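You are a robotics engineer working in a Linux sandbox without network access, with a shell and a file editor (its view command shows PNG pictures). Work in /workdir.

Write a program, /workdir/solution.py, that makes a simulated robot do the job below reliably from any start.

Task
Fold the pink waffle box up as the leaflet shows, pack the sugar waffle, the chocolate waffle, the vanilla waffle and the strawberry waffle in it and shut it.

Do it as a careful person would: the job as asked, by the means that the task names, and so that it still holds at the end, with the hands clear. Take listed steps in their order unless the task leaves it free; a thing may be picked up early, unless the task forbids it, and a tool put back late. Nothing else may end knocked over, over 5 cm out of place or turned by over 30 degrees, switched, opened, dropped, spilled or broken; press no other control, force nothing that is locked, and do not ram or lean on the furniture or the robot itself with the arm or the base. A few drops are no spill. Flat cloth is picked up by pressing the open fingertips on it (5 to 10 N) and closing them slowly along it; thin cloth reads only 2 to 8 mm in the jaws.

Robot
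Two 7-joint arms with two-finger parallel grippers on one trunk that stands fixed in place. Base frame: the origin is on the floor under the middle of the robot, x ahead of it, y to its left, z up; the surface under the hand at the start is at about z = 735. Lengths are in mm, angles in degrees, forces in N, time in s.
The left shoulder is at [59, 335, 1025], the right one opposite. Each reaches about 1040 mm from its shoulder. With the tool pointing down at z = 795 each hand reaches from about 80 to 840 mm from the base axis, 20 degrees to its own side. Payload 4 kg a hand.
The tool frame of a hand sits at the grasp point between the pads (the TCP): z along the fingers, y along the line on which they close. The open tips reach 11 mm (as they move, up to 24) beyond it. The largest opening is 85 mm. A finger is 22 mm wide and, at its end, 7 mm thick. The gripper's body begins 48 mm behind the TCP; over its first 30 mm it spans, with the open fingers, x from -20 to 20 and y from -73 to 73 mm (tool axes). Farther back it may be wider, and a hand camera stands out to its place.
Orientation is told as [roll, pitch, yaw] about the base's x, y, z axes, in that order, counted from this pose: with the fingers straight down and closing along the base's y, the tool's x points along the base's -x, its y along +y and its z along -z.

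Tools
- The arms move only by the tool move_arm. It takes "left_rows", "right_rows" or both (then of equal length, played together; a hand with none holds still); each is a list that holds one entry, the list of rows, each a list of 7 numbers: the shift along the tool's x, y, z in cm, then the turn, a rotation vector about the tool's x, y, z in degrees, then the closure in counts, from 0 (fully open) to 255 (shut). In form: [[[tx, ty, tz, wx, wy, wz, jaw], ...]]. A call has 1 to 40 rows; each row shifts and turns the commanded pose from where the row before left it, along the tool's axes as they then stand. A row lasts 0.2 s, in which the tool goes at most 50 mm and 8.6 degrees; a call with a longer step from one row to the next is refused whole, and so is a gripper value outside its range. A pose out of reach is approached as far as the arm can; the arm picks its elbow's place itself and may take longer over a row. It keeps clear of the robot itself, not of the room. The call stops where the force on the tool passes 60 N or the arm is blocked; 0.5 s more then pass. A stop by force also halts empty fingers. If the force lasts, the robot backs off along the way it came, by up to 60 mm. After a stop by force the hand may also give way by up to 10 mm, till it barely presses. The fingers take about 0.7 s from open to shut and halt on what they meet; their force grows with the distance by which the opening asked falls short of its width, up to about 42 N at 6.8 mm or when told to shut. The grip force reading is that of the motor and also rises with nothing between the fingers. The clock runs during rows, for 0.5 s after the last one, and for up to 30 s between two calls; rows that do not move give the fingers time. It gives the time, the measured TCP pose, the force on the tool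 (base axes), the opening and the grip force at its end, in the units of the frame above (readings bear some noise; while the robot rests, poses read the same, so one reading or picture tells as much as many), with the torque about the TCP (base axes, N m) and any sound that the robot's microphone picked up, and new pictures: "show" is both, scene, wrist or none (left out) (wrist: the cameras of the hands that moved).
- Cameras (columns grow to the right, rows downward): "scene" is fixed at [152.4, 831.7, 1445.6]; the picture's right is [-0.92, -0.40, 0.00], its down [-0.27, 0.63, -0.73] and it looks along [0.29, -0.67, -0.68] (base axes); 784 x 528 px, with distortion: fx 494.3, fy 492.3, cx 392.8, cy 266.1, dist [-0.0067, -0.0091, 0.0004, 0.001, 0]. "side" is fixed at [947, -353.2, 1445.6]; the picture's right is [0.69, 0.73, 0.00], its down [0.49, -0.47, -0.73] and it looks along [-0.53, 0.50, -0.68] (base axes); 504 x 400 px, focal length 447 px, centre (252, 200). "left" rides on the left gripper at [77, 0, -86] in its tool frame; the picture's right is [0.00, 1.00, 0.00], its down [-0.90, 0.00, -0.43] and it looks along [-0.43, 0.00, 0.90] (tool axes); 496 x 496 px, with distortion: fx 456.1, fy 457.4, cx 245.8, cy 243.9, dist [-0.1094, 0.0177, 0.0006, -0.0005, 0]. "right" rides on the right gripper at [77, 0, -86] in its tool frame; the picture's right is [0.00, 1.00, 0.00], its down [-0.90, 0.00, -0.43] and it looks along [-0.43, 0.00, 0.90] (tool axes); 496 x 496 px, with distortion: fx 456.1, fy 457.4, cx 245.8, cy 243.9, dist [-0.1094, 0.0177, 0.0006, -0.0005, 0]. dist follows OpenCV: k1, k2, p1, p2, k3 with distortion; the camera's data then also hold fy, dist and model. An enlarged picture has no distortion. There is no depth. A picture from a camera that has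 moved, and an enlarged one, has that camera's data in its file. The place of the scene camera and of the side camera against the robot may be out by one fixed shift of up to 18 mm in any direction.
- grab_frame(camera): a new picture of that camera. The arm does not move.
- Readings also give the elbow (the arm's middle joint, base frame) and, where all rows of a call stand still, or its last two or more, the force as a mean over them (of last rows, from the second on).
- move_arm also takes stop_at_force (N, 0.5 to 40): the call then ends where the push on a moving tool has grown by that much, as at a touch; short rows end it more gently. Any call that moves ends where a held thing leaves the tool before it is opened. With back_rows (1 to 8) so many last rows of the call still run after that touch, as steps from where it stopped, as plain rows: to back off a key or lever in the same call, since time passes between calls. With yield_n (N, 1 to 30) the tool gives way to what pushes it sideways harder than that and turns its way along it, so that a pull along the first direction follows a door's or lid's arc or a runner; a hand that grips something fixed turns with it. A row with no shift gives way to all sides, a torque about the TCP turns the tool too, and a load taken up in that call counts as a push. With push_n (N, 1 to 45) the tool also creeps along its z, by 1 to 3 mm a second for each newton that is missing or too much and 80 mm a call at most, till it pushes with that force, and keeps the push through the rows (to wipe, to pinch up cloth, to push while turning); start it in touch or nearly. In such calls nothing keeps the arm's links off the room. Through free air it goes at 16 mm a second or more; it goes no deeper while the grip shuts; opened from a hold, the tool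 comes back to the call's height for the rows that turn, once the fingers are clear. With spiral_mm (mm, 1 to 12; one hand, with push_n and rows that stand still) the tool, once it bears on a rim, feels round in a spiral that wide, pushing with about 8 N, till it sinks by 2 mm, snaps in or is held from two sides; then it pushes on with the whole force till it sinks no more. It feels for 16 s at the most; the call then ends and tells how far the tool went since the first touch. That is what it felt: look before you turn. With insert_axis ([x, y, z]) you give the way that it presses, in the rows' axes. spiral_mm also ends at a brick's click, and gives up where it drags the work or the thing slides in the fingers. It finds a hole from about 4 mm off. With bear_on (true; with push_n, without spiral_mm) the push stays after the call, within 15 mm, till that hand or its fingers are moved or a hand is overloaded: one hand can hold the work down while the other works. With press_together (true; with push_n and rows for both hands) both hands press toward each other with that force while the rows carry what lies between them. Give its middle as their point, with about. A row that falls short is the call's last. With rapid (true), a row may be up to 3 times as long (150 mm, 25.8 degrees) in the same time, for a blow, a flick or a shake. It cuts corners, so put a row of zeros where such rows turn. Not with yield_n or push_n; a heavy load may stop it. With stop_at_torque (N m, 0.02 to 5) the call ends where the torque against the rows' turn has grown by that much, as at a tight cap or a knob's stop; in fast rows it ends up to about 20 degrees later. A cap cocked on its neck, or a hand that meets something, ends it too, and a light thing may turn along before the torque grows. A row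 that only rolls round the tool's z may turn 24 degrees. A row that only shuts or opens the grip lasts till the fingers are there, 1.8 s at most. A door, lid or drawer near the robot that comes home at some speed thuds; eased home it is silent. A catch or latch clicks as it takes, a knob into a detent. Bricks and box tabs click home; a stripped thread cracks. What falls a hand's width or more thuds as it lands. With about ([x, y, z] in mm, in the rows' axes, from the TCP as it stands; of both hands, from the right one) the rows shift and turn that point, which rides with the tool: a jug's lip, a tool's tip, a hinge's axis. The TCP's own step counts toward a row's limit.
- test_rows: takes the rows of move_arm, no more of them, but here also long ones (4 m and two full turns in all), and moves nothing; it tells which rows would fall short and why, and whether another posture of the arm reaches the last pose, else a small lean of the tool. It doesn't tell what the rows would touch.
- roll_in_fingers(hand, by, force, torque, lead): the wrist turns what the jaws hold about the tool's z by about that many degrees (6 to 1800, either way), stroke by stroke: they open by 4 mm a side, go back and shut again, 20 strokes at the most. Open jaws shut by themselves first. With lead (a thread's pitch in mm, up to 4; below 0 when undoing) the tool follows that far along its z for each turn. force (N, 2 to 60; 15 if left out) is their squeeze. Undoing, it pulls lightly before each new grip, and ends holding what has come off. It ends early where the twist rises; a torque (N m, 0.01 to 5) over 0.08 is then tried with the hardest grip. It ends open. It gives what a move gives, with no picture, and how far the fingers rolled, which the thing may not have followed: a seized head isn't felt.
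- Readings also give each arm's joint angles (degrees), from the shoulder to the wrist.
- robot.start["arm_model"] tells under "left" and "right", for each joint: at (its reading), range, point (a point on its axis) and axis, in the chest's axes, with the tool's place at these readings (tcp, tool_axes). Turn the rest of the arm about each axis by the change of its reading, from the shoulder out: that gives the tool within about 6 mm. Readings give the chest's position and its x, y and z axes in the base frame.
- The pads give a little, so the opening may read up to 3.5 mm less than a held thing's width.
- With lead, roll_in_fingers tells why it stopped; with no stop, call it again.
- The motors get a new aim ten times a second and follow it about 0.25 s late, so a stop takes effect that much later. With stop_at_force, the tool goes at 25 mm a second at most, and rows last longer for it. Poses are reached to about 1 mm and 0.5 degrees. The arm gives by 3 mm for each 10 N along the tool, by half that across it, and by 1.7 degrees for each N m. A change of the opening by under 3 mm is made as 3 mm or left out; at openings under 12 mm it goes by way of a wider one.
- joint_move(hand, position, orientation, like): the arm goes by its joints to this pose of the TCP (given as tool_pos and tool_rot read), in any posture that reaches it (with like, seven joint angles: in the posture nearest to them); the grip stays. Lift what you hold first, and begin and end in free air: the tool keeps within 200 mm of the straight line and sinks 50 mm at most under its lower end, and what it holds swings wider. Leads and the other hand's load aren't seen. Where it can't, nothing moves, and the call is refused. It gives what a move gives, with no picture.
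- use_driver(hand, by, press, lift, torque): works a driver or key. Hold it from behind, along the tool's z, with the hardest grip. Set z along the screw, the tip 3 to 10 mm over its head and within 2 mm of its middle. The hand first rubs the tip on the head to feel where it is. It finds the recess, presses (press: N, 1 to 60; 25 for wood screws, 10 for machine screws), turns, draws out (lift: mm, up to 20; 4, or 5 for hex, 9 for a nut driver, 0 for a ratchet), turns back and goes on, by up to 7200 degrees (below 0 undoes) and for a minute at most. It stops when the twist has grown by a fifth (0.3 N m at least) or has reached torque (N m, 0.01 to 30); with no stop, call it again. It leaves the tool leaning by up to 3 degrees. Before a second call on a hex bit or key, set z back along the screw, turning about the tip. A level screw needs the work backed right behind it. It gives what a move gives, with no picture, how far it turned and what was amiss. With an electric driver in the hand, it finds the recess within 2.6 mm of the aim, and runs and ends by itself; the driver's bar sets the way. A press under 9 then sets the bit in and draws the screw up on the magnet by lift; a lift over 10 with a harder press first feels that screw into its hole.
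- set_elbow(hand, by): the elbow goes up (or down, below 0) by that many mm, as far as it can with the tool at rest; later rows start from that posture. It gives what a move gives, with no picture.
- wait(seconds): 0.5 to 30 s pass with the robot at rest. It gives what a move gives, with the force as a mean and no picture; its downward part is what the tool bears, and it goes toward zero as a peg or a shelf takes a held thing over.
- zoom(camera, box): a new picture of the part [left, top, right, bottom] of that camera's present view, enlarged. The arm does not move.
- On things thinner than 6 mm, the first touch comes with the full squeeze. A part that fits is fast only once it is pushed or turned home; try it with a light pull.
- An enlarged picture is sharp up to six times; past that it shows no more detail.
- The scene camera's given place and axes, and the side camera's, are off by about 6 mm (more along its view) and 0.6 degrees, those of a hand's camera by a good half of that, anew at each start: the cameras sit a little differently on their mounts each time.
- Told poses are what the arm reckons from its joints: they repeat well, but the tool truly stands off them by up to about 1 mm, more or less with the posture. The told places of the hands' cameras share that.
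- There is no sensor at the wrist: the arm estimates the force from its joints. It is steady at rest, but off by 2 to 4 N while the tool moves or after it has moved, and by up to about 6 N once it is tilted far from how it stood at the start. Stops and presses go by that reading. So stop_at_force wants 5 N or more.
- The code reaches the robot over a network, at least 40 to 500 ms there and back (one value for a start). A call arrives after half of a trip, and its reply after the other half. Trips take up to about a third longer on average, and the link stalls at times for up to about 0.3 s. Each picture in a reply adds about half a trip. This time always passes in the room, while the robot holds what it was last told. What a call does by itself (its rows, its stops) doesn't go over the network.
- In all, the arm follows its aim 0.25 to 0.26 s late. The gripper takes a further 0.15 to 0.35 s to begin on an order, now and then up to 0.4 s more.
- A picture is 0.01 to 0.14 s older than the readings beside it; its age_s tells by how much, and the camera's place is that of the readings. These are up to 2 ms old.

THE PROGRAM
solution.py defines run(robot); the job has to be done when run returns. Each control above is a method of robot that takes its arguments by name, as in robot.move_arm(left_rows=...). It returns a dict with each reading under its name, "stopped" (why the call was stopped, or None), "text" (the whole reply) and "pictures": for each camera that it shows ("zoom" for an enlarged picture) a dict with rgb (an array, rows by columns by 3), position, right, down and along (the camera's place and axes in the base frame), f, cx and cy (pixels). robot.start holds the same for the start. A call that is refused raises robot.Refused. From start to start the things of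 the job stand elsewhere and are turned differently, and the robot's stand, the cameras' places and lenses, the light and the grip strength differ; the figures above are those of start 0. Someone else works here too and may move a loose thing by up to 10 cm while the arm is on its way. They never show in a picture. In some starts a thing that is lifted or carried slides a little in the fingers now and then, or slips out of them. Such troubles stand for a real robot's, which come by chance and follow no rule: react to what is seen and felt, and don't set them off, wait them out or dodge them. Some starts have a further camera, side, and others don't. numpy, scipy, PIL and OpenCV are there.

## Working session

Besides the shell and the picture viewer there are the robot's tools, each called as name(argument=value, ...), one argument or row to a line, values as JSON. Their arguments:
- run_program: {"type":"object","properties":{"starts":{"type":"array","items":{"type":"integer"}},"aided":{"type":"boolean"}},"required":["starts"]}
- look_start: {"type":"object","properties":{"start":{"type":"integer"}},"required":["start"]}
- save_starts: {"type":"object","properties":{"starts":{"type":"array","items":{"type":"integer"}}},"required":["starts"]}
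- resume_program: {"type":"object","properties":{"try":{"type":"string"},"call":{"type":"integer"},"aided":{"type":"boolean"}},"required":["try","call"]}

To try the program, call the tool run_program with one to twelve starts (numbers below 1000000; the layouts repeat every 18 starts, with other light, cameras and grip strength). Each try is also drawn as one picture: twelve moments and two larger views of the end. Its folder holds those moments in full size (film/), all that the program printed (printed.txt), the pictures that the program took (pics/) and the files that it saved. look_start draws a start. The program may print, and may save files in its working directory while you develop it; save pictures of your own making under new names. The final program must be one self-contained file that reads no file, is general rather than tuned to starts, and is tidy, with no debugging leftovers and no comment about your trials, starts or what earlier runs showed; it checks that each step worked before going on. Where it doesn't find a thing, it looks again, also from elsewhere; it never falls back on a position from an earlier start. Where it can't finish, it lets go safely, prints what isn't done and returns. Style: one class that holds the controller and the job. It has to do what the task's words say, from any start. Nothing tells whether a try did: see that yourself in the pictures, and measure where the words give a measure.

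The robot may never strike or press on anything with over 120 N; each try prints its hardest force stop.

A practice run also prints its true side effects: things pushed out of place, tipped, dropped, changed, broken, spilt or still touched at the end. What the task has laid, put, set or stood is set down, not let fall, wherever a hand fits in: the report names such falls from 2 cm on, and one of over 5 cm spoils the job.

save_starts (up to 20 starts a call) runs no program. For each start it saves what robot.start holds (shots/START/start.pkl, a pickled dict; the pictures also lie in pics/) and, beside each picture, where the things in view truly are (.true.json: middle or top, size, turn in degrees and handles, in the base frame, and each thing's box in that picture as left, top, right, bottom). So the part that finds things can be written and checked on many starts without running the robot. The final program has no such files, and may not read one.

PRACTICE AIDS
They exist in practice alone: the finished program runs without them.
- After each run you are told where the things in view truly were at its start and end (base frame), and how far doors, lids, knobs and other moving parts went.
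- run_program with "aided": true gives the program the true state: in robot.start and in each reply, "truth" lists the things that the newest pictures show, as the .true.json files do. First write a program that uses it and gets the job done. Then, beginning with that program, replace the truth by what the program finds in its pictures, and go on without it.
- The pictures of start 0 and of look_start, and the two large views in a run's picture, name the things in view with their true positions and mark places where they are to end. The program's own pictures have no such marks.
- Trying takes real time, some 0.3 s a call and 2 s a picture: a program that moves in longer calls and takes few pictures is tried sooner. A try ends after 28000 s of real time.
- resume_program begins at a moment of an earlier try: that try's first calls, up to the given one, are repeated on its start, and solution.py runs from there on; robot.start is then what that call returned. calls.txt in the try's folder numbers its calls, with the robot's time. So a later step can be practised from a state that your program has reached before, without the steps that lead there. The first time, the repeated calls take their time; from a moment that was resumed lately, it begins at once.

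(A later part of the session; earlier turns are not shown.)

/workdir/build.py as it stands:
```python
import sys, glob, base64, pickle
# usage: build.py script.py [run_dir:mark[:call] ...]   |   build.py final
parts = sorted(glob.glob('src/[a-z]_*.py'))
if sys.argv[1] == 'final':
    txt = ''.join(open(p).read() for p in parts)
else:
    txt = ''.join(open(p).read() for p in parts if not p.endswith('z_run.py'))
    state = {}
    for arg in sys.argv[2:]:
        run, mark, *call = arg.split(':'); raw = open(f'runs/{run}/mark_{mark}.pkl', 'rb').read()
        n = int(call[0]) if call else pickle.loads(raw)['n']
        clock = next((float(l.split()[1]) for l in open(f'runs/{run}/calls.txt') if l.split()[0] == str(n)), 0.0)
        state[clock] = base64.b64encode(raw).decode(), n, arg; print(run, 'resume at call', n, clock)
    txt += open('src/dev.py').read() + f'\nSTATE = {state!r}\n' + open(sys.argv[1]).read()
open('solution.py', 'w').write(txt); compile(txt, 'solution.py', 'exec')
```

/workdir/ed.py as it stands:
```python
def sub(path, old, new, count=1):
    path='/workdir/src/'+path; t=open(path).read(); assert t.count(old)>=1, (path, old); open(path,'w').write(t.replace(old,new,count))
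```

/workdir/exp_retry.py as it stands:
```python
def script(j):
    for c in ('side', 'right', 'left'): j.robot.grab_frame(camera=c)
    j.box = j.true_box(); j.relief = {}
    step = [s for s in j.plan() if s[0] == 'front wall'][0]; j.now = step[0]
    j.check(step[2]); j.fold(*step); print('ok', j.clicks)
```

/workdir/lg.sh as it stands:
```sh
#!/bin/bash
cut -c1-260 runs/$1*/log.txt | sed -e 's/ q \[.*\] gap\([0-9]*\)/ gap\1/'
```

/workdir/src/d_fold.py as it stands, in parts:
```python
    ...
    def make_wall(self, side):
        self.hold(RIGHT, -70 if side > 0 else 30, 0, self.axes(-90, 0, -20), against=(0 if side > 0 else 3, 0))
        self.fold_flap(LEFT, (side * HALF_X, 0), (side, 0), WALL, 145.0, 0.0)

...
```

```bash
cd /workdir && for r in 097_start4010 097_start5007 097_start5013 098_start4010 099_start5007 100_start5013 101_start4010; do echo $r; grep -h "^== " runs/$r/log.txt | cut -c1-220; done; cat fr.sh
```

```text
097_start4010
== #20 survey ok=True box [423.2 200.8 -25.5] err [0.2 0.4 0.1] len 3070 wood [0 0 0 0]  cpu0.5
== #25 far wall ok=True box [422.8 200.9 -25.6] err [-0.4  0.5 -0.1] len 3160 wood [0 1 0 0]  cpu0.5
== #32 far wall ok=True box [423.3 202.1 -25.6] err [-0.7  0.3  0. ] len 2945 wood [0 0 0 0]  cpu0.6
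== #45 far wall ok=True box [422.4 202.4 -25.4] err [-0.6  0.4  0.2] len 3210 wood [0 0 0 0] fwa=85/84.3 cpu0.7
== #51 near wall ok=True box [422.  202.1 -25.5] err [-1.   0.1  0. ] len 2510 wood [0 0 0 0]  cpu0.5
== #60 near wall ok=True box [471.4 220.6   2.9] err [-0.8  0.3 -0.1] len 4030 wood [0 0 0 0]  cpu0.5
== #65 near wall ok=True box [471.6 220.8   3. ] err [-0.6  0.4  0. ] len 3145 wood [0 2 0 0]  cpu0.5
== #72 near wall ok=True box [472.4 222.2   3. ] err [-0.6  0.6  0.2] len 3280 wood [0 0 0 0]  cpu0.5
== #85 near wall ok=True box [473.5 221.6   2.7] err [-1.3  0.4 -0.1] len 3650 wood [0 0 0 0] nwa=84/84.5 cpu0.7
== #90 back ears ok=True box [473.6 221.7   2.7] err [-1.2  0.5 -0. ] len 3100 wood [0 2 0 0]  cpu0.5
== #97 back ears ok=True box [474.1 222.5   2.7] err [-0.9  0.3  0. ] len 3190 wood [0 0 0 0]  cpu0.4
== #112 back ears ok=True box [474.9 222.3   2.3] err [-1.1  0.2  0.2] len 3780 wood [0 0 0 0] fbe=83/? nbe=87/? cpu0.9
== #117 front ears ok=True box [474.8 222.2   2.3] err [-1.   0.   0.1] len 2865 wood [0 0 0 0]  cpu0.5
== #124 front ears ok=True box [474.7 222.3   2.3] err [-1.1  0.1  0.1] len 2725 wood [0 0 0 0]  cpu0.5
== #139 front ears ok=True box [474.7 222.5   2.3] err [-0.9  0.3  0.1] len 3965 wood [0 0 0 0] ffe=88/85.1 nfe=88/86.0 cpu0.9
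== #144 front wall ok=True box [474.6 222.5   2.3] err [-1.   0.3  0.1] len 3065 wood [0 0 0 0]  cpu0.5
== #151 front wall ok=True box [474.5 222.4   2.3] err [-1.   0.3  0.1] len 3000 wood [0 0 0 0]  cpu0.5
== #180 front wall ok=True box [475.5 230.3   2.5] err [-0.9  0.5 -0.1] len 4750 wood [0 0 0 0] fwa=51/50.0 rim=41/47.7 iwa=18/14.1 cpu1.8
== #185 front wall ok=True box [475.4 230.3   2.5] err [-1.1  0.4 -0.1] len 3780 wood [0 0 0 0] rim=41/47.7 cpu0.5
== #192 front wall ok=True box [475.3 230.2   2.5] err [-1.3  0.4 -0.1] len 3650 wood [0 0 0 0]  cpu0.5
== #213 front wall ok=True box [475.2 231.8   2.5] err [-0.8  0.6 -0.2] len 4450 wood [0 0 0 0] fwa=89/89.4 rim=90/84.1 iwa=90/95.0 cpu1.1
097_start5007
== #20 survey ok=True box [448.1 349.6   8.8] err [ 1.1 -1.1 -0. ] len 3685 wood [0 0 0 0]  cpu0.5
== #25 far wall ok=True box [448.3 349.8   8.8] err [ 1.3 -0.8 -0. ] len 2780 wood [0 1 0 0]  cpu0.5
== #32 far wall ok=True box [449.1 351.6   8.8] err [ 1.1 -1.  -0.1] len 2760 wood [0 0 0 0]  cpu0.5
== #45 far wall ok=True box [448.5 351.2   8.8] err [ 0.7 -1.1 -0.2] len 3795 wood [0 0 0 0] fwa=85/83.8 cpu0.7
== #51 near wall ok=True box [448.7 351.3   8.8] err [ 0.9 -1.  -0.2] len 2775 wood [0 0 0 0]  cpu0.5
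== #60 near wall ok=True box [484.8 252.5  -0.1] err [ 0.6 -1.3 -0.1] len 3690 wood [0 0 0 0]  cpu0.5
== #65 near wall ok=True box [485.  252.5  -0. ] err [ 0.8 -1.3 -0. ] len 2980 wood [0 1 0 0]  cpu0.5
== #72 near wall ok=True box [485.8 253.5   0. ] err [ 0.8 -1.1 -0.1] len 3010 wood [0 0 0 0]  cpu0.5
== #86 near wall ok=True box [487.6 253.3  -0.2] err [ 0.5 -1.1 -0. ] len 3845 wood [0 0 0 0] nwa=85/84.2 cpu0.7
== #91 back ears ok=True box [487.7 253.2  -0.2] err [ 0.7 -1.2 -0. ] len 3165 wood [0 2 0 0]  cpu0.5
== #98 back ears ok=True box [488.1 254.   -0.2] err [ 0.3 -1.2 -0.2] len 3235 wood [0 0 0 0]  cpu0.5
== #113 back ears ok=True box [488.2 253.9  -0.2] err [ 0.4 -1.1 -0.2] len 3840 wood [0 0 0 0] fbe=86/? nbe=87/? cpu0.9
== #119 front ears ok=True box [488.3 254.   -0.2] err [ 0.4 -1.  -0.2] len 2775 wood [0 0 0 0]  cpu0.5
== #128 front ears ok=True box [444.5 284.1  -0.3] err [ 0.5 -0.9 -0.3] len 3675 wood [0 0 0 0]  cpu0.5
== #133 front ears ok=True box [444.5 284.   -0.2] err [ 0.5 -1.  -0.2] len 2800 wood [0 0 0 0]  cpu0.5
== #140 front ears ok=True box [444.5 284.   -0.2] err [ 0.5 -1.  -0.2] len 2800 wood [0 0 0 0]  cpu0.5
== #155 front ears ok=True box [444.6 283.7  -0.1] err [ 0.6 -1.1 -0.1] len 3850 wood [0 0 0 0] ffe=87/85.4 nfe=88/86.3 cpu0.9
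== #160 front wall ok=True box [444.5 283.8  -0. ] err [ 0.5 -1.1 -0. ] len 2995 wood [0 0 0 0]  cpu0.5
== #167 front wall ok=True box [444.5 283.6  -0. ] err [ 0.5 -1.3 -0. ] len 2945 wood [0 0 0 0]  cpu0.5
== #195 front wall ok=True box [444.3 293.5  -0.2] err [ 0.7 -0.9  0.1] len 4535 wood [0 0 0 0] fwa=51/48.2 rim=39/48.7 iwa=13/4.7 cpu1.1
== #200 front wall ok=True box [444.2 293.6  -0.2] err [ 0.6 -0.7  0.1] len 3550 wood [0 0 0 0] rim=39/48.7 iwa=13/4.7 cpu0.5
== #207 front wall ok=True box [444.3 293.6  -0.2] err [ 0.7 -0.8  0.1] len 3645 wood [0 0 0 0] iwa=13/4.7 cpu0.5
== #230 front wall ok=True box [443.9 294.2  -0.1] err [ 0.9 -0.6 -0.1] len 4390 wood [0 0 0 0] fwa=90/89.4 rim=90/85.2 iwa=90/93.9 cpu1.1
097_start5013
== #20 survey ok=True box [388.6 275.7  -5.3] err [-0.4 -0.3 -0. ] len 3170 wood [0 0 1 0]  cpu0.5
== #25 far wall ok=True box [388.6 275.7  -5.3] err [-0.4 -0.3  0. ] len 2660 wood [0 1 0 0]  cpu0.6
== #32 far wall ok=True box [389.  277.1  -5.4] err [-1.  -0.7 -0. ] len 2645 wood [0 0 0 0]  cpu0.5
== #46 far wall ok=True box [388.8 276.3  -5.2] err [-0.5 -0.6 -0.1] len 3580 wood [0 0 0 0] fwa=85/83.6 cpu0.7
== #52 near wall ok=True box [388.8 276.4  -5.3] err [-0.4 -0.5 -0.1] len 2910 wood [0 0 0 0]  cpu0.5
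== #61 near wall ok=True box [447.  196.   -0.2] err [-0.7 -0.6  0.1] len 3895 wood [0 0 0 0]  cpu0.5
== #67 near wall ok=True box [447.1 196.1  -0.2] err [-0.6 -0.6  0.1] len 3125 wood [0 0 0 0]  cpu0.6
== #76 near wall ok=True box [454.5 196.8  -0.1] err [-0.7 -0.5 -0. ] len 3935 wood [0 0 0 0]  cpu0.5
== #81 near wall ok=True box [454.7 196.9  -0.1] err [-0.5 -0.3 -0.1] len 2790 wood [0 1 0 0]  cpu0.5
== #88 near wall ok=True box [455.3 197.7  -0. ] err [-0.7 -0.5 -0. ] len 2845 wood [0 0 0 0]  cpu0.6
== #101 near wall ok=True box [455.4 197.3  -0.2] err [-0.8 -0.5 -0.2] len 3880 wood [0 1 0 0] nwa=84/85.4 nfe=0/-8.3 cpu0.5
== #106 back ears ok=True box [455.2 197.3  -0.2] err [-1.  -0.5 -0.2] len 2990 wood [0 2 0 0] nfe=0/-8.3 nbe=0/-8.3 cpu0.4
== #113 back ears ok=True box [455.4 197.6  -0.2] err [-1.2 -0.4 -0.1] len 3115 wood [0 0 0 0] nfe=0/-8.3 nbe=0/-8.3 cpu0.5
== #128 back ears ok=True box [456.1 196.9  -0.3] err [-1.  -0.7 -0.1] len 3930 wood [0 1 0 0] fbe=83/? nfe=0/-8.3 nbe=90/? cpu0.9
== #133 front ears ok=True box [455.9 196.8  -0.4] err [-1.1 -0.8 -0.2] len 3165 wood [0 0 0 0]  cpu0.6
== #140 front ears ok=True box [456.3 196.3  -0.3] err [-1.1 -1.1 -0.1] len 3055 wood [0 0 0 0]  cpu0.5
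== #155 front ears ok=True box [456.1 196.4  -0.3] err [-0.7 -0.6  0.1] len 4180 wood [0 0 0 0] ffe=87/84.4 nfe=88/86.5 cpu0.9
== #161 front wall ok=True box [455.9 196.6  -0.4] err [-0.7 -0.3  0. ] len 3495 wood [0 0 0 0]  cpu0.5
== #170 front wall ok=True box [471.2 228.1   0.2] err [-0.8 -0.5  0. ] len 4070 wood [0 0 0 0]  cpu0.5
== #175 front wall ok=True box [471.1 227.9   0.2] err [-0.9 -0.7 -0. ] len 3130 wood [0 0 0 0]  cpu0.5
== #182 front wall ok=True box [471.1 227.9   0.2] err [-0.9 -0.7  0. ] len 3120 wood [0 0 0 0]  cpu0.5
== #209 front wall ok=True box [471.6 240.4   0.5] err [-0.6 -0.4  0. ] len 4445 wood [0 0 0 0] fwa=51/49.3 rim=41/49.8 iwa=23/13.5 cpu1.1
== #214 front wall ok=True box [471.4 240.4   0.5] err [-0.7 -0.4  0.1] len 3645 wood [0 0 0 0] rim=41/49.8 iwa=23/13.5 cpu0.5
== #221 front wall ok=True box [471.3 240.6   0.5] err [-0.9 -0.2  0. ] len 3485 wood [0 0 0 0] iwa=23/13.5 cpu0.5
== #242 front wall ok=True box [471.6 240.7   0.5] err [-0.8 -0.3 -0. ] len 4110 wood [0 0 0 0] fwa=90/89.4 rim=90/85.0 iwa=90/94.1 cpu1.2
098_start4010
== #144 front wall ok=True box [474.6 222.5   2.3] err [-1.   0.3  0.1] len 3005 wood [0 0 0 0]  cpu0.6
== #151 front wall ok=True box [474.5 222.4   2.3] err [-1.1  0.3  0.1] len 2935 wood [0 0 0 0]  cpu0.5
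== #179 front wall ok=True box [474.8 224.3   2.4] err [-1.2  0.9 -0.1] len 4230 wood [0 0 0 0] fwa=89/89.4 rim=90/84.3 iwa=90/94.8 cpu1.1
099_start5007
== #160 front wall ok=True box [444.5 283.7  -0. ] err [ 0.5 -1.1 -0. ] len 2980 wood [0 0 0 0]  cpu0.6
== #167 front wall ok=True box [444.5 283.7  -0. ] err [ 0.5 -1.2 -0. ] len 2920 wood [0 0 0 0]  cpu0.5
== #193 front wall ok=True box [444.8 283.6   0.1] err [ 0.8 -0.6  0.1] len 4160 wood [0 0 0 0] fwa=90/89.4 rim=90/84.7 iwa=90/94.4 cpu0.8
100_start5013
== #161 front wall ok=True box [456.  196.8  -0.3] err [-0.7 -0.2  0. ] len 3445 wood [0 0 0 0]  cpu0.5
== #170 front wall ok=True box [471.6 227.4  -0. ] err [-0.6 -0.6 -0. ] len 4020 wood [0 0 0 0]  cpu0.6
== #175 front wall ok=True box [471.5 227.3  -0. ] err [-0.7 -0.8 -0. ] len 3080 wood [0 0 0 0]  cpu0.6
== #182 front wall ok=True box [471.4 227.3  -0. ] err [-0.8 -0.7 -0. ] len 3095 wood [0 0 0 0]  cpu0.6
== #208 front wall ok=True box [471.4 227.9   0.1] err [-0.6 -0.1  0.1] len 4110 wood [0 0 0 0] fwa=90/89.4 rim=90/84.4 iwa=90/94.7 cpu1.0
101_start4010
== #25 far wall ok=True box [422.7 201.  -25.6] err [-0.5  0.6 -0. ] len 3170 wood [0 2 0 0]  cpu0.5
== #32 far wall ok=True box [423.3 202.  -25.6] err [-0.7  0.2  0. ] len 2945 wood [0 0 0 0]  cpu0.5
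== #45 far wall ok=True box [422.4 202.4 -25.3] err [-0.8  0.3 -0.1] len 3205 wood [0 0 0 0] fwa=87/85.2 cpu0.5
== #51 near wall ok=True box [421.8 202.3 -25.4] err [-1.4  0.2 -0.2] len 2505 wood [0 0 0 0]  cpu0.4
== #60 near wall ok=True box [470.2 221.6   3.1] err [-0.8  0.1 -0. ] len 4025 wood [0 0 0 0]  cpu0.5
== #65 near wall ok=True box [470.4 222.    3.2] err [-0.6  0.4  0.1] len 3170 wood [0 2 0 0]  cpu0.5
== #72 near wall ok=True box [470.8 222.4   3.2] err [-0.6  0.2  0.1] len 3295 wood [0 0 0 0]  cpu0.5
== #86 near wall ok=True box [471.7 222.    2.9] err [-1.2  0.5 -0. ] len 3525 wood [0 0 1 0] nwa=86/86.7 nfe=0/-11.9 cpu0.7
#!/bin/bash
for p in "$@"; do for d in runs/${p}_*; do echo -n "$d "; grep -h "^== .* [rn]... wall ok\|^== .* far wall ok" $d/log.txt | grep -o " [fn]wa=[^ ]*" | tr -d '\n'; echo; ./lg.sh ${d#runs/} | sed -n '/LOOK rolled/,/HEARD/p' | grep " r tip\|LOOK\|PRINT\|HEARD" | sed 's/ lag.* F / F /; s/ gap[0-9]*//; s/STOP.*/slid/; s/^#[0-9]* [0-9]*s r tip//' | tr -s ' '; done; done
```

```bash
cd /workdir && python3 - <<'E'
from ed import sub
sub('d_fold.py', "WALL, 145.0, 0.0)", "WALL, 144.0, 0.0, dwell=14.0)")
E
python3 build.py exp_retry.py 097_start4010:front_ears:180 097_start5007:front_ears:195 097_start5013:front_ears:209
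```

```text
097_start4010 resume at call 180 320.1
097_start5007 resume at call 195 319.1
097_start5013 resume at call 209 357.9
```

resume_program(
  try="097_start4010",
  call=180,
  aided=true,
)

```text
start 4010: the program ran to its end; ended at 378 s after 38 calls; force stops 0; side effects: none; picture: runs/102_start4010/film.png
truly, at the start (base frame, mm): pink waffle box middle [423.0, 200.0, 736.0], turned -26.0 degrees; sugar waffle middle [478.0, -133.0, 749.0], turned 70.0 degrees; pink waffle box inside top [424.0, 202.0, 737.0], turned -26.0 degrees; chocolate waffle middle [408.0, -105.0, 749.0], turned 65.0 degrees; vanilla waffle middle [435.0, -239.0, 749.0], turned 67.0 degrees; strawberry waffle middle [365.0, -210.0, 749.0], turned 71.0 degrees; waffle tray middle [422.0, -172.0, 741.0], turned -22.0 degrees; pink waffle box right side middle [541.0, 144.0, 736.0], turned to 0.0 degrees (shut 90.0, open 0.0); pink waffle box right back ear middle [588.0, 243.0, 736.0], turned to 0.0 degrees (shut 90.0, open 0.0); pink waffle box right front ear middle [493.0, 43.0, 736.0], turned to -0.0 degrees (shut 90.0, open 0.0); pink waffle box back wall middle [471.0, 300.0, 736.0], turned to -0.0 degrees (shut 90.0, open 0.0); pink waffle box front wall middle [376.0, 101.0, 736.0], turned to -0.0 degrees (shut 90.0, open 0.0); waffle box leaflet middle [783.0, 145.0, 868.0], turned -79.0 degrees; pink waffle box wall top middle [364.0, 77.0, 736.0], turned to -0.0 degrees (shut 90.0, open 0.0); pink waffle box inner wall middle [353.0, 53.0, 736.0], turned to -0.0 degrees (shut 90.0, open 0.0); pink waffle box right lid wing middle [627.0, 345.0, 736.0], turned to 0.0 degrees (shut 90.0, open 0.0)
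truly, at the end (base frame, mm): pink waffle box middle [477.0, 232.0, 736.0], turned 3.0 degrees; sugar waffle middle [478.0, -133.0, 749.0], turned 70.0 degrees; pink waffle box inside top [477.0, 233.0, 738.0], turned 3.0 degrees; chocolate waffle middle [408.0, -105.0, 749.0], turned 65.0 degrees; vanilla waffle middle [435.0, -239.0, 749.0], turned 67.0 degrees; strawberry waffle middle [365.0, -210.0, 749.0], turned 71.0 degrees; pink waffle box wall top middle [481.0, 149.0, 785.0], turned to 84.3 degrees (shut 90.0, open 0.0); pink waffle box front wall middle [481.0, 146.0, 761.0], turned to 89.4 degrees (shut 90.0, open 0.0); pink waffle box inner wall middle [481.0, 152.0, 762.0], turned to 94.8 degrees (shut 90.0, open 0.0); pink waffle box lid middle [467.0, 447.0, 736.0], turned to 0.0 degrees (shut 90.0, open 0.0); pink waffle box left side middle [370.0, 227.0, 761.0], turned to 88.9 degrees (shut 90.0, open 0.0); pink waffle box lid flap middle [463.0, 548.0, 736.0], turned to 0.0 degrees (shut 90.0, open 0.0); pink waffle box right side middle [584.0, 236.0, 761.0], turned to 88.9 degrees (shut 90.0, open 0.0); pink waffle box back wall middle [472.0, 341.0, 736.0], turned to -0.0 degrees (shut 90.0, open 0.0); pink waffle box left lid wing middle [346.0, 445.0, 736.0], turned to 0.1 degrees (shut 90.0, open 0.0); pink waffle box right lid wing middle [588.0, 456.0, 736.0], turned to 0.1 degrees (shut 90.0, open 0.0)
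truly, parts that move: pink waffle box right side turns from 90 (shut) to 0 (open) degrees: 0 at the start, 0 to 91.7 on the way, 88.9 at the end; pink waffle box right back ear turns from 90 (shut) to 0 (open) degrees: 0 at the start, 0 to 86 on the way, 85.9 at the end; pink waffle box right front ear turns from 90 (shut) to 0 (open) degrees: -0 at the start, -0 to 100 on the way, 89.6 at the end; pink waffle box back wall turns from 90 (shut) to 0 (open) degrees: -0 at the start, -0 to 0.7 on the way, -0 at the end; pink waffle box front wall turns from 90 (shut) to 0 (open) degrees: -0 at the start, -0 to 90.6 on the way, 89.4 at the end; pink waffle box wall top turns from 90 (shut) to 0 (open) degrees: -0 at the start, -0 to 99.8 on the way, 84.3 at the end; pink waffle box inner wall turns from 90 (shut) to 0 (open) degrees: -0 at the start, -0 to 108.2 on the way, 94.8 at the end; pink waffle box right lid wing turns from 90 (shut) to 0 (open) degrees: 0 at the start, 0 to 0.1 on the way, 0.1 at the end
ok 2
```

resume_program(
  try="097_start5013",
  call=209,
  aided=true,
)

```text
start 5013: the program ran to its end; ended at 415 s after 38 calls; force stops 0; side effects: none; picture: runs/103_start5013/film.png
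truly, at the start (base frame, mm): pink waffle box middle [389.0, 276.0, 736.0], turned -5.0 degrees; sugar waffle middle [453.0, -194.0, 749.0], turned -25.0 degrees; pink waffle box inside top [389.0, 278.0, 737.0], turned -5.0 degrees; chocolate waffle middle [487.0, -126.0, 749.0], turned -30.0 degrees; vanilla waffle middle [351.0, -143.0, 749.0], turned -28.0 degrees; strawberry waffle middle [385.0, -75.0, 749.0], turned -24.0 degrees; pink waffle box right side middle [519.0, 264.0, 736.0], turned to 0.0 degrees (shut 90.0, open 0.0); pink waffle box right front ear middle [509.0, 152.0, 736.0], turned to -0.0 degrees (shut 90.0, open 0.0); pink waffle box front wall middle [379.0, 167.0, 736.0], turned to -0.0 degrees (shut 90.0, open 0.0); pink waffle box right back ear middle [529.0, 373.0, 736.0], turned to 0.0 degrees (shut 90.0, open 0.0); waffle tray middle [419.0, -135.0, 741.0], turned -117.0 degrees; pink waffle box wall top middle [376.0, 140.0, 736.0], turned to -0.0 degrees (shut 90.0, open 0.0); waffle box leaflet middle [736.0, 289.0, 868.0], turned -95.0 degrees; pink waffle box back wall middle [399.0, 386.0, 736.0], turned to -0.0 degrees (shut 90.0, open 0.0); pink waffle box inner wall middle [374.0, 113.0, 736.0], turned to -0.0 degrees (shut 90.0, open 0.0); pink waffle box left side middle [259.0, 288.0, 736.0], turned to 0.0 degrees (shut 90.0, open 0.0)
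truly, at the end (base frame, mm): pink waffle box middle [472.0, 241.0, 736.0], turned 1.0 degrees; pink waffle box inside top [472.0, 242.0, 738.0], turned 1.0 degrees; vanilla waffle middle [351.0, -143.0, 749.0], turned -28.0 degrees; strawberry waffle middle [385.0, -75.0, 749.0], turned -24.0 degrees; pink waffle box wall top middle [473.0, 158.0, 785.0], turned to 85.2 degrees (shut 90.0, open 0.0); pink waffle box front wall middle [473.0, 155.0, 761.0], turned to 89.4 degrees (shut 90.0, open 0.0); pink waffle box inner wall middle [473.0, 161.0, 761.0], turned to 93.9 degrees (shut 90.0, open 0.0); pink waffle box lid middle [470.0, 456.0, 736.0], turned to 0.0 degrees (shut 90.0, open 0.0); pink waffle box lid flap middle [469.0, 557.0, 736.0], turned to -0.0 degrees (shut 90.0, open 0.0); pink waffle box left side middle [365.0, 240.0, 761.0], turned to 89.0 degrees (shut 90.0, open 0.0); pink waffle box right side middle [579.0, 242.0, 761.0], turned to 89.0 degrees (shut 90.0, open 0.0); pink waffle box left lid wing middle [349.0, 458.0, 736.0], turned to 0.2 degrees (shut 90.0, open 0.0); pink waffle box back wall middle [471.0, 351.0, 736.0], turned to -0.0 degrees (shut 90.0, open 0.0); pink waffle box right lid wing middle [591.0, 461.0, 736.0], turned to 0.0 degrees (shut 90.0, open 0.0); pink waffle box left back ear middle [391.0, 324.0, 761.0], turned to 86.2 degrees (shut 90.0, open 0.0); pink waffle box right back ear middle [551.0, 327.0, 761.0], turned to 84.1 degrees (shut 90.0, open 0.0)
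truly, parts that move: pink waffle box right side turns from 90 (shut) to 0 (open) degrees: 0 at the start, 0 to 91.7 on the way, 89 at the end; pink waffle box right front ear turns from 90 (shut) to 0 (open) degrees: -0 at the start, -0 to 97.3 on the way, 89.6 at the end; pink waffle box front wall turns from 90 (shut) to 0 (open) degrees: -0 at the start, -0 to 89.8 on the way, 89.4 at the end; pink waffle box right back ear turns from 90 (shut) to 0 (open) degrees: 0 at the start, 0 to 84.2 on the way, 84.1 at the end; pink waffle box wall top turns from 90 (shut) to 0 (open) degrees: -0 at the start, -0 to 98.3 on the way, 85.2 at the end; pink waffle box back wall turns from 90 (shut) to 0 (open) degrees: -0 at the start, -0.1 to 1.1 on the way, -0 at the end; pink waffle box inner wall turns from 90 (shut) to 0 (open) degrees: -0 at the start, -0 to 107.8 on the way, 93.9 at the end; pink waffle box left side turns from 90 (shut) to 0 (open) degrees: 0 at the start, 0 to 91.7 on the way, 89 at the end
ok 2
```

```bash
cd /workdir && python3 build.py final && cp solution.py final_v10.py && rm -rf src_v10 && cp -r src src_v10 && wc -l solution.py && awk '{ if (length($0) > 140) print FILENAME": "FNR": "length($0) }' solution.py; python3 -m pyflakes solution.py 2>&1 | head; sed -n 1,480p solution.py
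```

```text
1328 solution.py
solution.py: 390: 143
python3.13: No module named pyflakes
"""Folds a roll-front waffle box from its flat blank, packs four waffles in it and shuts it.

Box frame: origin on the table under the middle of the box's floor, y from the front wall to the lid,
x across and away from the robot, z up. A pose on the table is (x, y, yaw).
Lengths are in mm, angles in degrees, forces in N.
"""
import re

import cv2
import numpy as np
from scipy.optimize import least_squares
from scipy.spatial.distance import cdist
from scipy.spatial.transform import Rotation

LEFT, RIGHT = "left", "right"
ACROSS, UP = np.array([1.0, 0.0, 0.0]), np.array([0.0, 0.0, 1.0])
TOOL_DOWN = np.diag([-1.0, 1.0, -1.0])
TABLE = 735.0

# The arms and their grippers.
FULL_OPENING = 85.0
PAD_HALF_WIDTH, PAD_THICKNESS = 11.0, 6.5
GIVE_SIDEWAYS, GIVE_DOWN = 0.7, 0.6
WRIST_TO_TCP, SHORTEST_REACH, LONGEST_REACH = 309.5, 252.0, 700.0
PRESSING_REACH, PRESSING_MOMENT = 835.0, 25000.0
MIDDLE_YAW = {LEFT: 120.0, RIGHT: -100.0}

# How far the mount of a fixed camera and that of a hand's camera may be off: shifts, then turns.
MOUNT_DOUBT = (np.array([6.0, 6.0, 8.0, 0.3, 0.3, 0.3]), np.array([1.5, 1.5, 2.0, 0.15, 0.15, 0.15]))

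# The redness and the yellowness of the table and of the card, and how far the card's colour shows beyond its edges.
WOOD, PINK = (0.37, 0.6), (0.42, 0.02)
FRINGE = 1.7

# The blank, measured between the middles of its creases.
CARD = 2.0
HALF_X, HALF_Y = 106.3, 85.5
WALL, RIM, INNER = 48.5, 5.7, 45.5
EAR_Y = 82.7
LID, LID_HALF_X, WING, FLAP = 161.5, 102.0, 38.5, 40.0
LID_Y = HALF_Y + WALL


def strip(root, end, length):
    """The outline of a panel with these half widths at its crease and at its end."""
    return np.array([(-root, 0.0), (root, 0.0), (end, length), (-end, length)])


FRONT_EAR = np.array([(1.2, 0.0), (45.6, 0.0), (45.6, 40.0), (35.2, 58.3), (1.2, 58.3)])
BACK_EAR = np.array([(1.2, 0.0), (45.6, 0.0), (45.6, 37.0), (35.6, 54.6), (1.2, 54.6)])
WING_OUTLINE = np.array([(4.5, 0.0), (157.0, 0.0), (139.6, 39.8), (51.5, 39.8), (34.0, 31.0), (19.5, 20.3), (10.0, 10.0)])

# Each panel: the one it hangs on, its crease's place and heading there, and its outline (x along the crease).
# The floor and the back wall hang on the crease between them, and their angles count from the table.
PANELS = {
    "floor": (None, (0.0, HALF_Y), 180.0, strip(HALF_X, HALF_X, 2 * HALF_Y)),
    "far wall": ("floor", (-HALF_X, HALF_Y), 90.0, strip(EAR_Y, EAR_Y, 47.7)),
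    "near wall": ("floor", (HALF_X, HALF_Y), -90.0, strip(EAR_Y, EAR_Y, 47.7)),
    "far front ear": ("far wall", (EAR_Y, 0.0), -90.0, FRONT_EAR * (-1, 1)),
    "far back ear": ("far wall", (-EAR_Y, 0.0), 90.0, BACK_EAR),
    "near front ear": ("near wall", (-EAR_Y, 0.0), 90.0, FRONT_EAR),
    "near back ear": ("near wall", (EAR_Y, 0.0), -90.0, BACK_EAR * (-1, 1)),
    "front wall": ("floor", (0.0, 2 * HALF_Y), 0.0, strip(105.5, 105.5, WALL)),
    "rim": ("front wall", (0.0, WALL), 0.0, strip(102.5, 102.5, RIM)),
    "inner wall": ("rim", (0.0, RIM), 0.0, strip(102.5, 100.3, INNER + 0.5)),
    "back wall": (None, (0.0, HALF_Y), 0.0, strip(105.5, 105.5, WALL)),
    "lid": ("back wall", (0.0, WALL), 0.0, strip(LID_HALF_X, LID_HALF_X, LID)),
    "far wing": ("lid", (LID_HALF_X, 0.0), -90.0, WING_OUTLINE * (-1, 1)),
    "near wing": ("lid", (-LID_HALF_X, 0.0), 90.0, WING_OUTLINE),
    "flap": ("lid", (0.0, LID), 0.0, strip(96.3, 85.2, FLAP + 0.7)),
}

# The least, the usual and the greatest angles of an open box that rests on its lid, and of one that stands on its floor.
ON_LID = {"floor": (25.0, 38.0, 70.0), "back wall": (-10.0, 0.0, 10.0)}
ON_FLOOR = {"floor": (-10.0, 0.0, 10.0), "back wall": (25.0, 36.0, 70.0)}

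# The other things: half sizes, and the leaflet's face from the middle of its foot.
TRAY = np.array([85.0, 125.0, 12.0])
WAFFLE = np.array([42.0, 27.5, 20.0])
POCKET_PITCH = np.array([15.6, 16.3])
LEAFLET_HALF_WIDTH, LEAFLET_SLOPE = 210.0, 0.506

# How the waffles' ridges look: their lightness against the lightest part, their redness and their yellowness.
FLAVOURS = {"sugar": (0.88, 0.47, 0.8), "chocolate": (0.52, 0.48, 0.34),
            "vanilla": (0.84, 0.12, 0.2), "strawberry": (0.88, 0.56, 0.02)}

# Where each waffle goes in the box, and how the hand leans there so that its knuckles clear the nearest wall.
BEDS = {"sugar": (47.5, 40.0, -3.0), "chocolate": (-47.5, 40.0, -3.0),
        "vanilla": (47.5, -27.0, 6.0), "strawberry": (-47.5, -27.0, 6.0)}

# The fingertips' heights with a waffle, and the grip that holds it without leaving a dent.
CARRYING_HEIGHT, SHIFTING_HEIGHT, LOWEST_HEIGHT = 70.0, 45.0, 7.0
GRIP_OPENING, EMPTY_GRIP, LIGHT_GRIP = 49.6, 0.5, (1.3, 6.5)

# How far from a waffle's middle the walls must be for the fingers to get down beside it.
FINGER_ROOM = np.array([12.0, 46.0, 0.0])

# Where the box is taken to slide it. The first of these panels that stands higher than its angle decides:
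# that angle, the hand, its place in the box frame, its yaw, and the fingertips' height.
HANDLES = {"floor": (20.0, LEFT, HALF_X, 72.0, 270.0, 34.0), "back wall": (20.0, RIGHT, 0.0, RIM / 2 - HALF_Y, 0.0, 26.0),
           "far wall": (60.0, LEFT, HALF_X, 0.0, 90.0, 14.0), "near wall": (60.0, LEFT, -HALF_X, 0.0, 90.0, 14.0)}

# The outermost places of the hands in each step: hand, fingertips in the box frame, yaw, lean toward +y, opening.
STATIONS = {
    "far wall": [(RIGHT, -70, 0, 2, -90, -20, 85), (LEFT, 176, 0, 0, 0, 0, 70), (LEFT, 110, 0, 14, 90, 0, 45)],
    "near wall": [(RIGHT, 30, 0, 2, -90, -20, 85), (LEFT, -176, 0, 0, 0, 0, 70)],
    "back ears": [(RIGHT, 0, -35, 2, -90, -20, 85), (LEFT, 141, 123, 17, 90, 0, 22), (LEFT, -141, 123, 17, 90, 0, 22)],
    "front ears": [(RIGHT, 141, -123, 17, -90, -12, 22), (RIGHT, -141, -123, 17, -90, 0, 22)],
    "front wall": [(RIGHT, 0, -206, 0, -90, 0, 60), (RIGHT, 0, -60, 9, 0, 0, 40), (LEFT, 110, 0, 14, 90, 0, 45)],
    "back wall": [(LEFT, 106, 60, 20, 270, -43, 30), (LEFT, 106, 105, 26, 270, 47, 0), (RIGHT, 0, 82, 121, -90, -35, 85)],
    "far wing": [(RIGHT, -62, 219, 2, -90, -36, 85), (LEFT, 162, 229, 0, 0, 0, 55), (LEFT, 110, 72, 34, 270, 0, 45)],
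    "near wing": [(RIGHT, 25, 219, 2, -90, -36, 85), (LEFT, -162, 229, 0, 0, 0, 55)],
    "flap": [(RIGHT, 0, 195, 2, -90, -36, 85), (LEFT, 0, 356, 0, 270, 0, 70)],
    "setting upright": [(LEFT, 106, 78, 32, 270, 29, 30), (LEFT, 106, 60, 20, 270, -10, 30)],
    "packing": [(RIGHT, 46, 40, 12, 0, 0, 58), (RIGHT, -46, -27, 16, 0, 0, 58)],
    "lid": [(LEFT, 0, 348, 45, 180, 33, 76), (LEFT, 0, 55, 26, 180, 33, 76)],
}
# The steps that are best done at one place, with the pose of the box that suits the arms best.
STAGES = [(("far wall", "near wall", "back ears", "front ears", "front wall", "back wall"), (480.0, 220.0, 0.0)),
          (("far wing", "near wing", "flap", "setting upright", "packing", "lid"), (480.0, 50.0, 0.0))]


def sin(angle):
    return np.sin(np.radians(angle))


def cos(angle):
    return np.cos(np.radians(angle))


def turn(axis, angle):
    """The matrix of a turn about an axis."""
    return cv2.Rodrigues(np.radians(angle) * np.asarray(axis, float))[0]


def wrap(angle, period=360.0):
    return (angle + period / 2) % period - period / 2


def attitude(yaw, lean_x=0.0, lean_y=0.0):
    """Tool axes for fingers that point down, with the wrist leaning toward +x and +y."""
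    return turn([-lean_y, lean_x, 0.0], 1.0) @ turn(UP, yaw) @ TOOL_DOWN


def attitude_of(axes):
    """The yaw and the two leans that give these tool axes."""
    back = -axes[:, 2]
    lean = np.degrees(np.arccos(np.clip(back[2], -1, 1))) * back[:2] / max(np.hypot(*back[:2]), 1e-9)
    upright = turn([lean[1], -lean[0], 0.0], 1.0) @ axes @ TOOL_DOWN
    return np.array([np.degrees(np.arctan2(upright[1, 0], upright[0, 0])), *lean])


def tip_reach(opening):
    """How far the fingertips stand beyond the TCP."""
    return 23.7 - 0.94 * (56.96 - np.sqrt(57.15 ** 2 - (opening / 2 - 4.7) ** 2))


def hand_corners(opening):
    """The outermost points of a hand and its camera, in the tool frame."""
    tip, knuckle = tip_reach(opening), opening / 2 + 33.0
    half = np.array([(11, opening / 2 + PAD_THICKNESS, tip), (-11, opening / 2 + PAD_THICKNESS, tip),
                     (20, knuckle, tip - 37), (-20, knuckle, tip - 37), (20, max(knuckle, 62), -45), (-20, max(knuckle, 62), -45),
                     (-55, 20, -104), (99, 17, -85), (78, 47, -140)])
    return np.vstack([half, half * (1, -1, 1)])


def placed(poses, points):
    """Points of a thing in the base frame, for one pose of it or for an array of poses."""
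    x, y, yaw = np.moveaxis(np.asarray(poses, float)[..., None], -2, 0)
    u, v, w = np.asarray(points, float).T
    return np.stack([x + u * cos(yaw) - v * sin(yaw), y + u * sin(yaw) + v * cos(yaw), TABLE + w + 0 * x], -1)


def within(pose, points):
    """Points of the base frame in the frame of a thing."""
    return (points - [pose[0], pose[1], TABLE]) @ turn(UP, pose[2])


def on_tray(tray, pose):
    """Whether a pose lies within the tray's outline."""
    return bool(np.all(np.abs(within(tray, np.array([*pose[:2], TABLE]))[:2]) < TRAY[:2]))


def grid(*axes):
    """All combinations of these values, one to a row."""
    return np.stack(np.meshgrid(*axes, indexing="ij"), -1).reshape(-1, len(axes))


def steps(reach, step):
    return np.arange(-(reach // step), reach // step + 1) * step


def panel_frames(angles):
    """The axes and the origin of each panel in the box frame, with the creases at these angles."""
    frames = {None: (np.eye(3), CARD / 2 * UP)}
    for name, (parent, crease, heading, _) in PANELS.items():
        axes, origin = frames[parent]
        frames[name] = axes @ turn(UP, heading) @ turn(ACROSS, angles[name]), origin + axes[:, :2] @ crease
    return np.array([frames[name][0] for name in PANELS]), np.array([frames[name][1] for name in PANELS])


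def folded(angles, panels, points):
    """Points, each given in the frame of its panel, in the box frame."""
    axes, origins = panel_frames(angles)
    return np.einsum("nij,nj->ni", axes[panels], points) + origins[panels]


def edge_points(spacing):
    """Points along the panels' outlines: their panels, places and directions."""
    rows = []
    for panel, (*_, outline) in enumerate(PANELS.values()):
        for start, end in zip(outline, np.roll(outline, -1, 0)):
            length = np.linalg.norm(end - start)
            rows += [(panel, *(start + (end - start) * (i + 0.5) / (length // spacing)), 0.0, *(end - start) / length, 0.0)
                     for i in range(int(length // spacing))]
    rows = np.array(rows)
    return rows[:, 0].astype(int), rows[:, 1:4], rows[:, 4:]


# ---------------------------------------------------------------- pictures

def make_view(camera, picture, cast=(0.0, 0.0)):
    """A picture without its distortion and its colour cast, with its pixels sorted by colour."""
    lens = np.array([[picture["f"], 0, picture["cx"]], [0, picture.get("fy", picture["f"]), picture["cy"]], [0, 0, 1]], float)
    rgb = cv2.undistort(np.ascontiguousarray(picture["rgb"]), lens, np.array(picture.get("dist", np.zeros(5)), float))
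    red, green, blue = np.moveaxis(cv2.GaussianBlur(rgb.astype(np.float32), (0, 0), 0.8) + 4.0, -1, 0)
    redness, yellowness = np.log(red / green) - cast[0], np.log(green / blue) - cast[1]
    return {"camera": camera, "picture": picture, "cast": cast, "lens": lens, "rgb": rgb,
            "redness": redness, "yellowness": yellowness, "light": green,
            "position": np.array(picture["position"], float),
            "axes": np.array([picture["right"], picture["down"], picture["along"]], float),
            "pink": (redness > 0.24) & (yellowness < 0.3) & (red > 40),
            "wood": (redness > 0.18) & (yellowness > 0.36) & (red > 40),
            "blue": (redness < -0.03) & (yellowness < 0.05) & (green > 15) & (green < 90),
            "white": (np.abs(redness) < 0.17) & (yellowness < 0.3) & (green > 80)}


def on_hand(view):
    return view["camera"] in (LEFT, RIGHT)


def in_camera(view, mount, points):
    """Points in a camera's axes, given its mount's error: a shift and a rotation vector."""
    return ((points - view["position"]) @ view["axes"].T - mount[:3]) @ turn(mount[3:], 1.0)


def to_pixels(view, points):
    """Where points, given in a camera's axes, show in its picture."""
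    depth = np.where(points[..., 2:] > 10.0, points[..., 2:], 1e-3)
    return points[..., :2] / depth * view["lens"].diagonal()[:2] + view["lens"][:2, 2]


def sample(image, pixels):
    """The picture's values at these pixels, interpolated; zero outside it."""
    flat = np.clip(pixels.reshape(-1, 2), -9, 9999).astype(np.float32)
    flat = np.vstack([flat, np.zeros((1000 - len(flat) % 1000, 2), np.float32)]).reshape(-1, 1000, 2)
    values = cv2.remap(image.astype(np.float32), flat, None, cv2.INTER_LINEAR)
    return values.ravel()[:pixels.size // 2].reshape(pixels.shape[:-1])


def colour_cast(views):
    """How far the redness and the yellowness of the table and the card are off in these views of one camera."""
    points = grid(np.arange(300.0, 700.0, 10.0), np.arange(-450.0, 650.0, 10.0), [TABLE])
    colours = []
    for view in views:
        pixels = to_pixels(view, in_camera(view, np.zeros(6), points))
        pixels = pixels[sample(view["light"], pixels) > 40.0]
        colours.extend(np.c_[sample(view["redness"], pixels), sample(view["yellowness"], pixels)] + view["cast"])
    colours, casts = np.reshape(colours, (-1, 2)), grid(steps(0.45, 0.02), steps(0.29, 0.02))
    shares = [np.exp(-(cdist(casts + usual, colours) / 0.07) ** 2).sum(1) / (len(colours) + 100) for usual in (WOOD, PINK)]
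    return casts[np.argmax(np.log(np.add(shares, 0.03)).sum(0) - 6.0 * np.sum(casts ** 2, 1))]


def silhouette(view, polygons):
    """The pixels that polygons, given in a camera's axes, cover."""
    mask = np.zeros(view["pink"].shape, np.uint8)
    for polygon in polygons:
        corners = []
        for start, end in zip(polygon, np.roll(polygon, -1, 0)):
            if start[2] > 15.0:
                corners.append(start)
            if (start[2] > 15.0) != (end[2] > 15.0):
                corners.append(start + (end - start) * (15.0 - start[2]) / (end[2] - start[2]))
        if corners:
            cv2.fillPoly(mask, [np.round(to_pixels(view, np.array(corners)) * 8).astype(np.int32)], 1, shift=3)
    return mask


def soften(misses, scale):
    """Residuals whose squares grow slowly beyond this scale, so that false matches count little."""
    return np.sign(misses) * scale * np.sqrt(np.log1p((misses / scale) ** 2))


class WaffleBoxJob:
    """The controller of the two arms and the job that they do."""

    def __init__(self, robot):
        self.robot = robot
        self.reading = robot.start
        chest = np.array(robot.start["chest axes"], float).T
        self.shoulder = {hand: robot.start["chest position"] + chest @ robot.start["arm_model"][hand]["point"][1] for hand in (LEFT, RIGHT)}
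        self.aim = {hand: self.pose(hand) for hand in (LEFT, RIGHT)}
        self.opening = {hand: FULL_OPENING for hand in (LEFT, RIGHT)}
        self.relief = {}
        self.clicks = 0
        self.pinched = self.carrying = False
        self.mounts = {camera: np.zeros(6) for camera in robot.start["pictures"]}
        self.casts = {camera: np.zeros(2) for camera in self.mounts}
        self.angles = dict.fromkeys(PANELS, 0.0)
        self.box, self.tray, self.leaflet = np.zeros(3), None, None

    # ---------------------------------------------------------------- arms

    def pose(self, hand):
        """The measured TCP and tool axes."""
        angles = Rotation.from_euler("xyz", self.reading[hand + "_tool_rot"], degrees=True)
        return np.array(self.reading[hand + "_tool_pos"], float), angles.as_matrix() @ TOOL_DOWN

    def force(self, hand):
        return np.array(self.reading[hand + "_wrist_force"], float)

    def is_empty(self, hand):
        """Whether the fingers squeeze nothing, in two readings running."""
        if self.reading[hand + "_gripper_force"] < EMPTY_GRIP:
            self.rest(0.5)
        return self.reading[hand + "_gripper_force"] < EMPTY_GRIP

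    def move(self, hand, way, step=45.0, **options):
        """Goes straight through the waypoints (TCP, axes[, opening]); a repeated one waits for a row.

        Tells whether the hand got to the end. Card that slides off the fingers stops a call, but not the move;
        nor does a waffle that only slides in them.
        """
        place, axes = self.aim[hand]
        poses, rows = [], []
        for goal, goal_axes, *opening in way:
            self.opening[hand] = opening[0] if opening else self.opening[hand]
            jaw = int(round(255 * (1 - self.opening[hand] / FULL_OPENING)))
            rotation = Rotation.from_matrix(axes.T @ goal_axes).as_rotvec(degrees=True)
            count = int(max(1, np.ceil(np.linalg.norm(goal - place) / step), np.ceil(np.linalg.norm(rotation) / 8.0)))
            shift, rotation = (goal - place) / count, rotation / count
            for _ in range(count):
                rows.append([*map(float, axes.T @ shift / 10), *map(float, rotation), jaw])
                place, axes = place + shift, axes @ turn(rotation, 1.0)
                poses.append((place, axes, self.opening[hand]))
        self.aim[hand] = place, axes
        for first in range(0, len(rows), 40):
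            reply = self.reading = self.robot.move_arm(**{hand + "_rows": [rows[first:first + 40]]}, **options)
            self.clicks += str(reply.get("heard")).count("click")
            if self.carrying and self.is_empty(hand):
                self.carrying = False
                raise RuntimeError("a waffle has slipped out of the fingers")
            if reply["stopped"] or "out of reach" in reply["text"]:
                self.aim[hand] = self.pose(hand)
                slid = re.search(r"row (\d+).*held thing", reply["stopped"] or "")
                if not slid:
                    return False
                return self.move(hand, poses[first + int(slid[1]):] or poses[-1:], step, **options)
        return True

    def shift(self, hand, by, step=45.0, **options):
        place, axes = self.aim[hand]
        return self.move(hand, [(place + by, axes)], step, **options)

    def rest(self, seconds):
        self.reading = self.robot.wait(seconds=seconds)

    def travel(self, hand, goal, goal_axes, opening=None, height=130.0):
        """Rises to this height over the table, crosses over, turning the way the wrist allows, and comes down."""
        place, axes = self.aim[hand]
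        level = TABLE + height + tip_reach(0.0)
        start = np.array([place[0], place[1], max(place[2], level)])
        end = np.array([goal[0], goal[1], max(goal[2], level)])
        first, last = attitude_of(axes), attitude_of(goal_axes)
        first[0], last[0] = MIDDLE_YAW[hand] + wrap(np.array([first[0], last[0]]) - MIDDLE_YAW[hand])
        count = int(max(np.linalg.norm(end - start) / 44, np.linalg.norm(last - first) / 7.8)) + 1
        way = [(start + t * (end - start), attitude(*(first + t * (last - first)))) for t in np.linspace(0, 1, count + 1)]
        opening = self.opening[hand] if opening is None else opening
        way = [way[0]] + [(*pose, opening) for pose in way[1:] + [(goal, goal_axes)]]
        if not self.move(hand, way):
            raise RuntimeError(f"the {hand} hand did not get to its place")

    def swing_to(self, hand, goal, goal_axes):
        """Goes by the joints to a pose in free air, into a posture with the elbow outward and room for the wrist to turn."""
        mirror = 1.0 if hand == RIGHT else -1.0
        bearing = mirror * np.degrees(np.arctan2(*(goal - self.shoulder[hand])[1::-1]))
        like = [bearing - 20.0, 35.0, -30.0, 85.0, 15.0, 65.0, min(160.0 + mirror * attitude_of(goal_axes)[0] - bearing, 165.0)]
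        orientation = Rotation.from_matrix(goal_axes @ TOOL_DOWN).as_euler("xyz", degrees=True)
        try:
            self.reading = self.robot.joint_move(hand=hand, position=goal.tolist(), orientation=orientation.tolist(), like=[*map(float, like)])
        except self.robot.Refused:
            self.travel(hand, goal, goal_axes)
        self.aim[hand] = self.pose(hand)

    # ---------------------------------------------------------------- box frame

    def at(self, x, y, z):
        """A point of the box frame in the base frame."""
        return np.array([*self.box[:2], TABLE]) + self.along(x, y, z)

    def along(self, x, y, z):
        """A vector of the box frame in the base frame."""
        return turn(UP, self.box[2]) @ [x, y, z]

    def axes(self, yaw, lean_x=0.0, lean_y=0.0):
        """An attitude that is told in the box frame."""
        return turn(UP, self.box[2]) @ attitude(yaw, lean_x, lean_y)

    @staticmethod
    def tip_at(point, axes, opening):
        """The TCP pose that puts the middle between the fingertips over a point, their lowest corner at its height."""
        drop = PAD_HALF_WIDTH * abs(axes[2, 0]) + (opening / 2 + PAD_THICKNESS) * abs(axes[2, 1])
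        return point + drop * UP - tip_reach(opening) * axes[:, 2], axes

    def confirm_box(self):
        """Refines the box's pose from new views; it must not have changed much."""
        before = self.box
        if not self.locate_box(self.take()) or np.linalg.norm(self.box - before) > 12.0:
            raise RuntimeError("the box is not where it was")

    def approach(self, hand, goal, goal_axes, opening, height=70.0):
        """Travels to over a pose at the box, higher if its floor is raised, and comes down if the box is still there."""
        height += HALF_Y * sin(self.angles["floor"])
        self.travel(hand, np.array([*goal[:2], TABLE + height + tip_reach(0.0)]), goal_axes, opening, height)
        self.confirm_box()
        if not self.move(hand, [(goal, goal_axes)]):
            raise RuntimeError(f"the {hand} hand met something over the box")

    def hold(self, hand, x, y, axes, push=34.0, against=(0.0, 0.0), height=70.0, level=CARD):
        """Presses the card on the table with both fingertips, till that hand is lifted off.

        The arm pushes sideways as it gives; that push is taken out, or turned against the one to come.
        """
        self.approach(hand, *self.tip_at(self.at(x, y, level + 3), axes, FULL_OPENING), FULL_OPENING, height)
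        free = self.force(hand)
        most = min(push, PRESSING_MOMENT / np.linalg.norm((self.aim[hand][0] - self.shoulder[hand])[:2]))
        for push in (float(most), 0.8 * float(most)):
            press = dict(push_n=push, bear_on=True, insert_axis=[float(v) for v in -UP @ axes])
            self.move(hand, [self.aim[hand]] * 4, **press)
            sideways = (self.force(hand) - free - self.along(*against, 0.0)) * [1, 1, 0]
            if self.move(hand, [(self.aim[hand][0] + GIVE_SIDEWAYS * sideways, axes)] * 3, **press):
                break
        self.relief[hand] = GIVE_DOWN * push * UP - GIVE_SIDEWAYS * sideways
        self.confirm_box()
        if (self.force(hand) - free)[2] < 0.4 * push:
            raise RuntimeError(f"the {hand} hand does not hold the box down")

    def lift_off(self, hand):
        """Unloads a hand that presses along the way it was loaded, so that it drags nothing, and lifts it."""
        start = self.pose(hand)[0]
        place, axes = self.aim[hand]
        eased = place + self.relief.pop(hand, 0.0)
        self.move(hand, [(eased, axes), (eased + 25.0 * UP, axes)], step=10.0)
        for _ in range(2):
            self.aim[hand] = self.pose(hand)
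            if self.aim[hand][0][2] > start[2] + 12:
                break
            self.shift(hand, 25.0 * UP, step=12.5)
        self.aim[hand] = self.pose(hand)

    def drag(self, handle, goal):
        """Takes the box by a standing wall and slides it to a new pose (x, y, yaw)."""
        hand, x, y, yaw, tips = handle
        axes = self.axes(yaw)
        place = self.tip_at(self.at(x, y, tips), axes, 0.0)[0]
        over = place + 4.0 * np.sign(self.along(x, y, 0.0) @ axes[:, 1]) * axes[:, 1]
        self.approach(hand, over, axes, 45.0)
        self.move(hand, [(over, axes, 20.0), (place, axes, 0.0)] + [(place, axes)] * 4)
        origin = self.at(0, 0, 0)
        change = np.r_[goal[:2] - self.box[:2], 0.0]
        swing = wrap(goal[2] - self.box[2])
        way = [(origin + t * change + turn(UP, t * swing) @ (place - origin), turn(UP, t * swing) @ axes)
               for t in np.linspace(0, 1, 2 + int(max(np.linalg.norm(change) / 20, abs(swing) / 4)))]
        self.box = np.array(goal, float)
        self.move(hand, way + way[-1:] + [(*way[-1], 45.0)] * 4)

    # ---------------------------------------------------------------- finding things

    def seen(self, view, points):
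        """Points of the base frame in the axes of a view's camera."""
```

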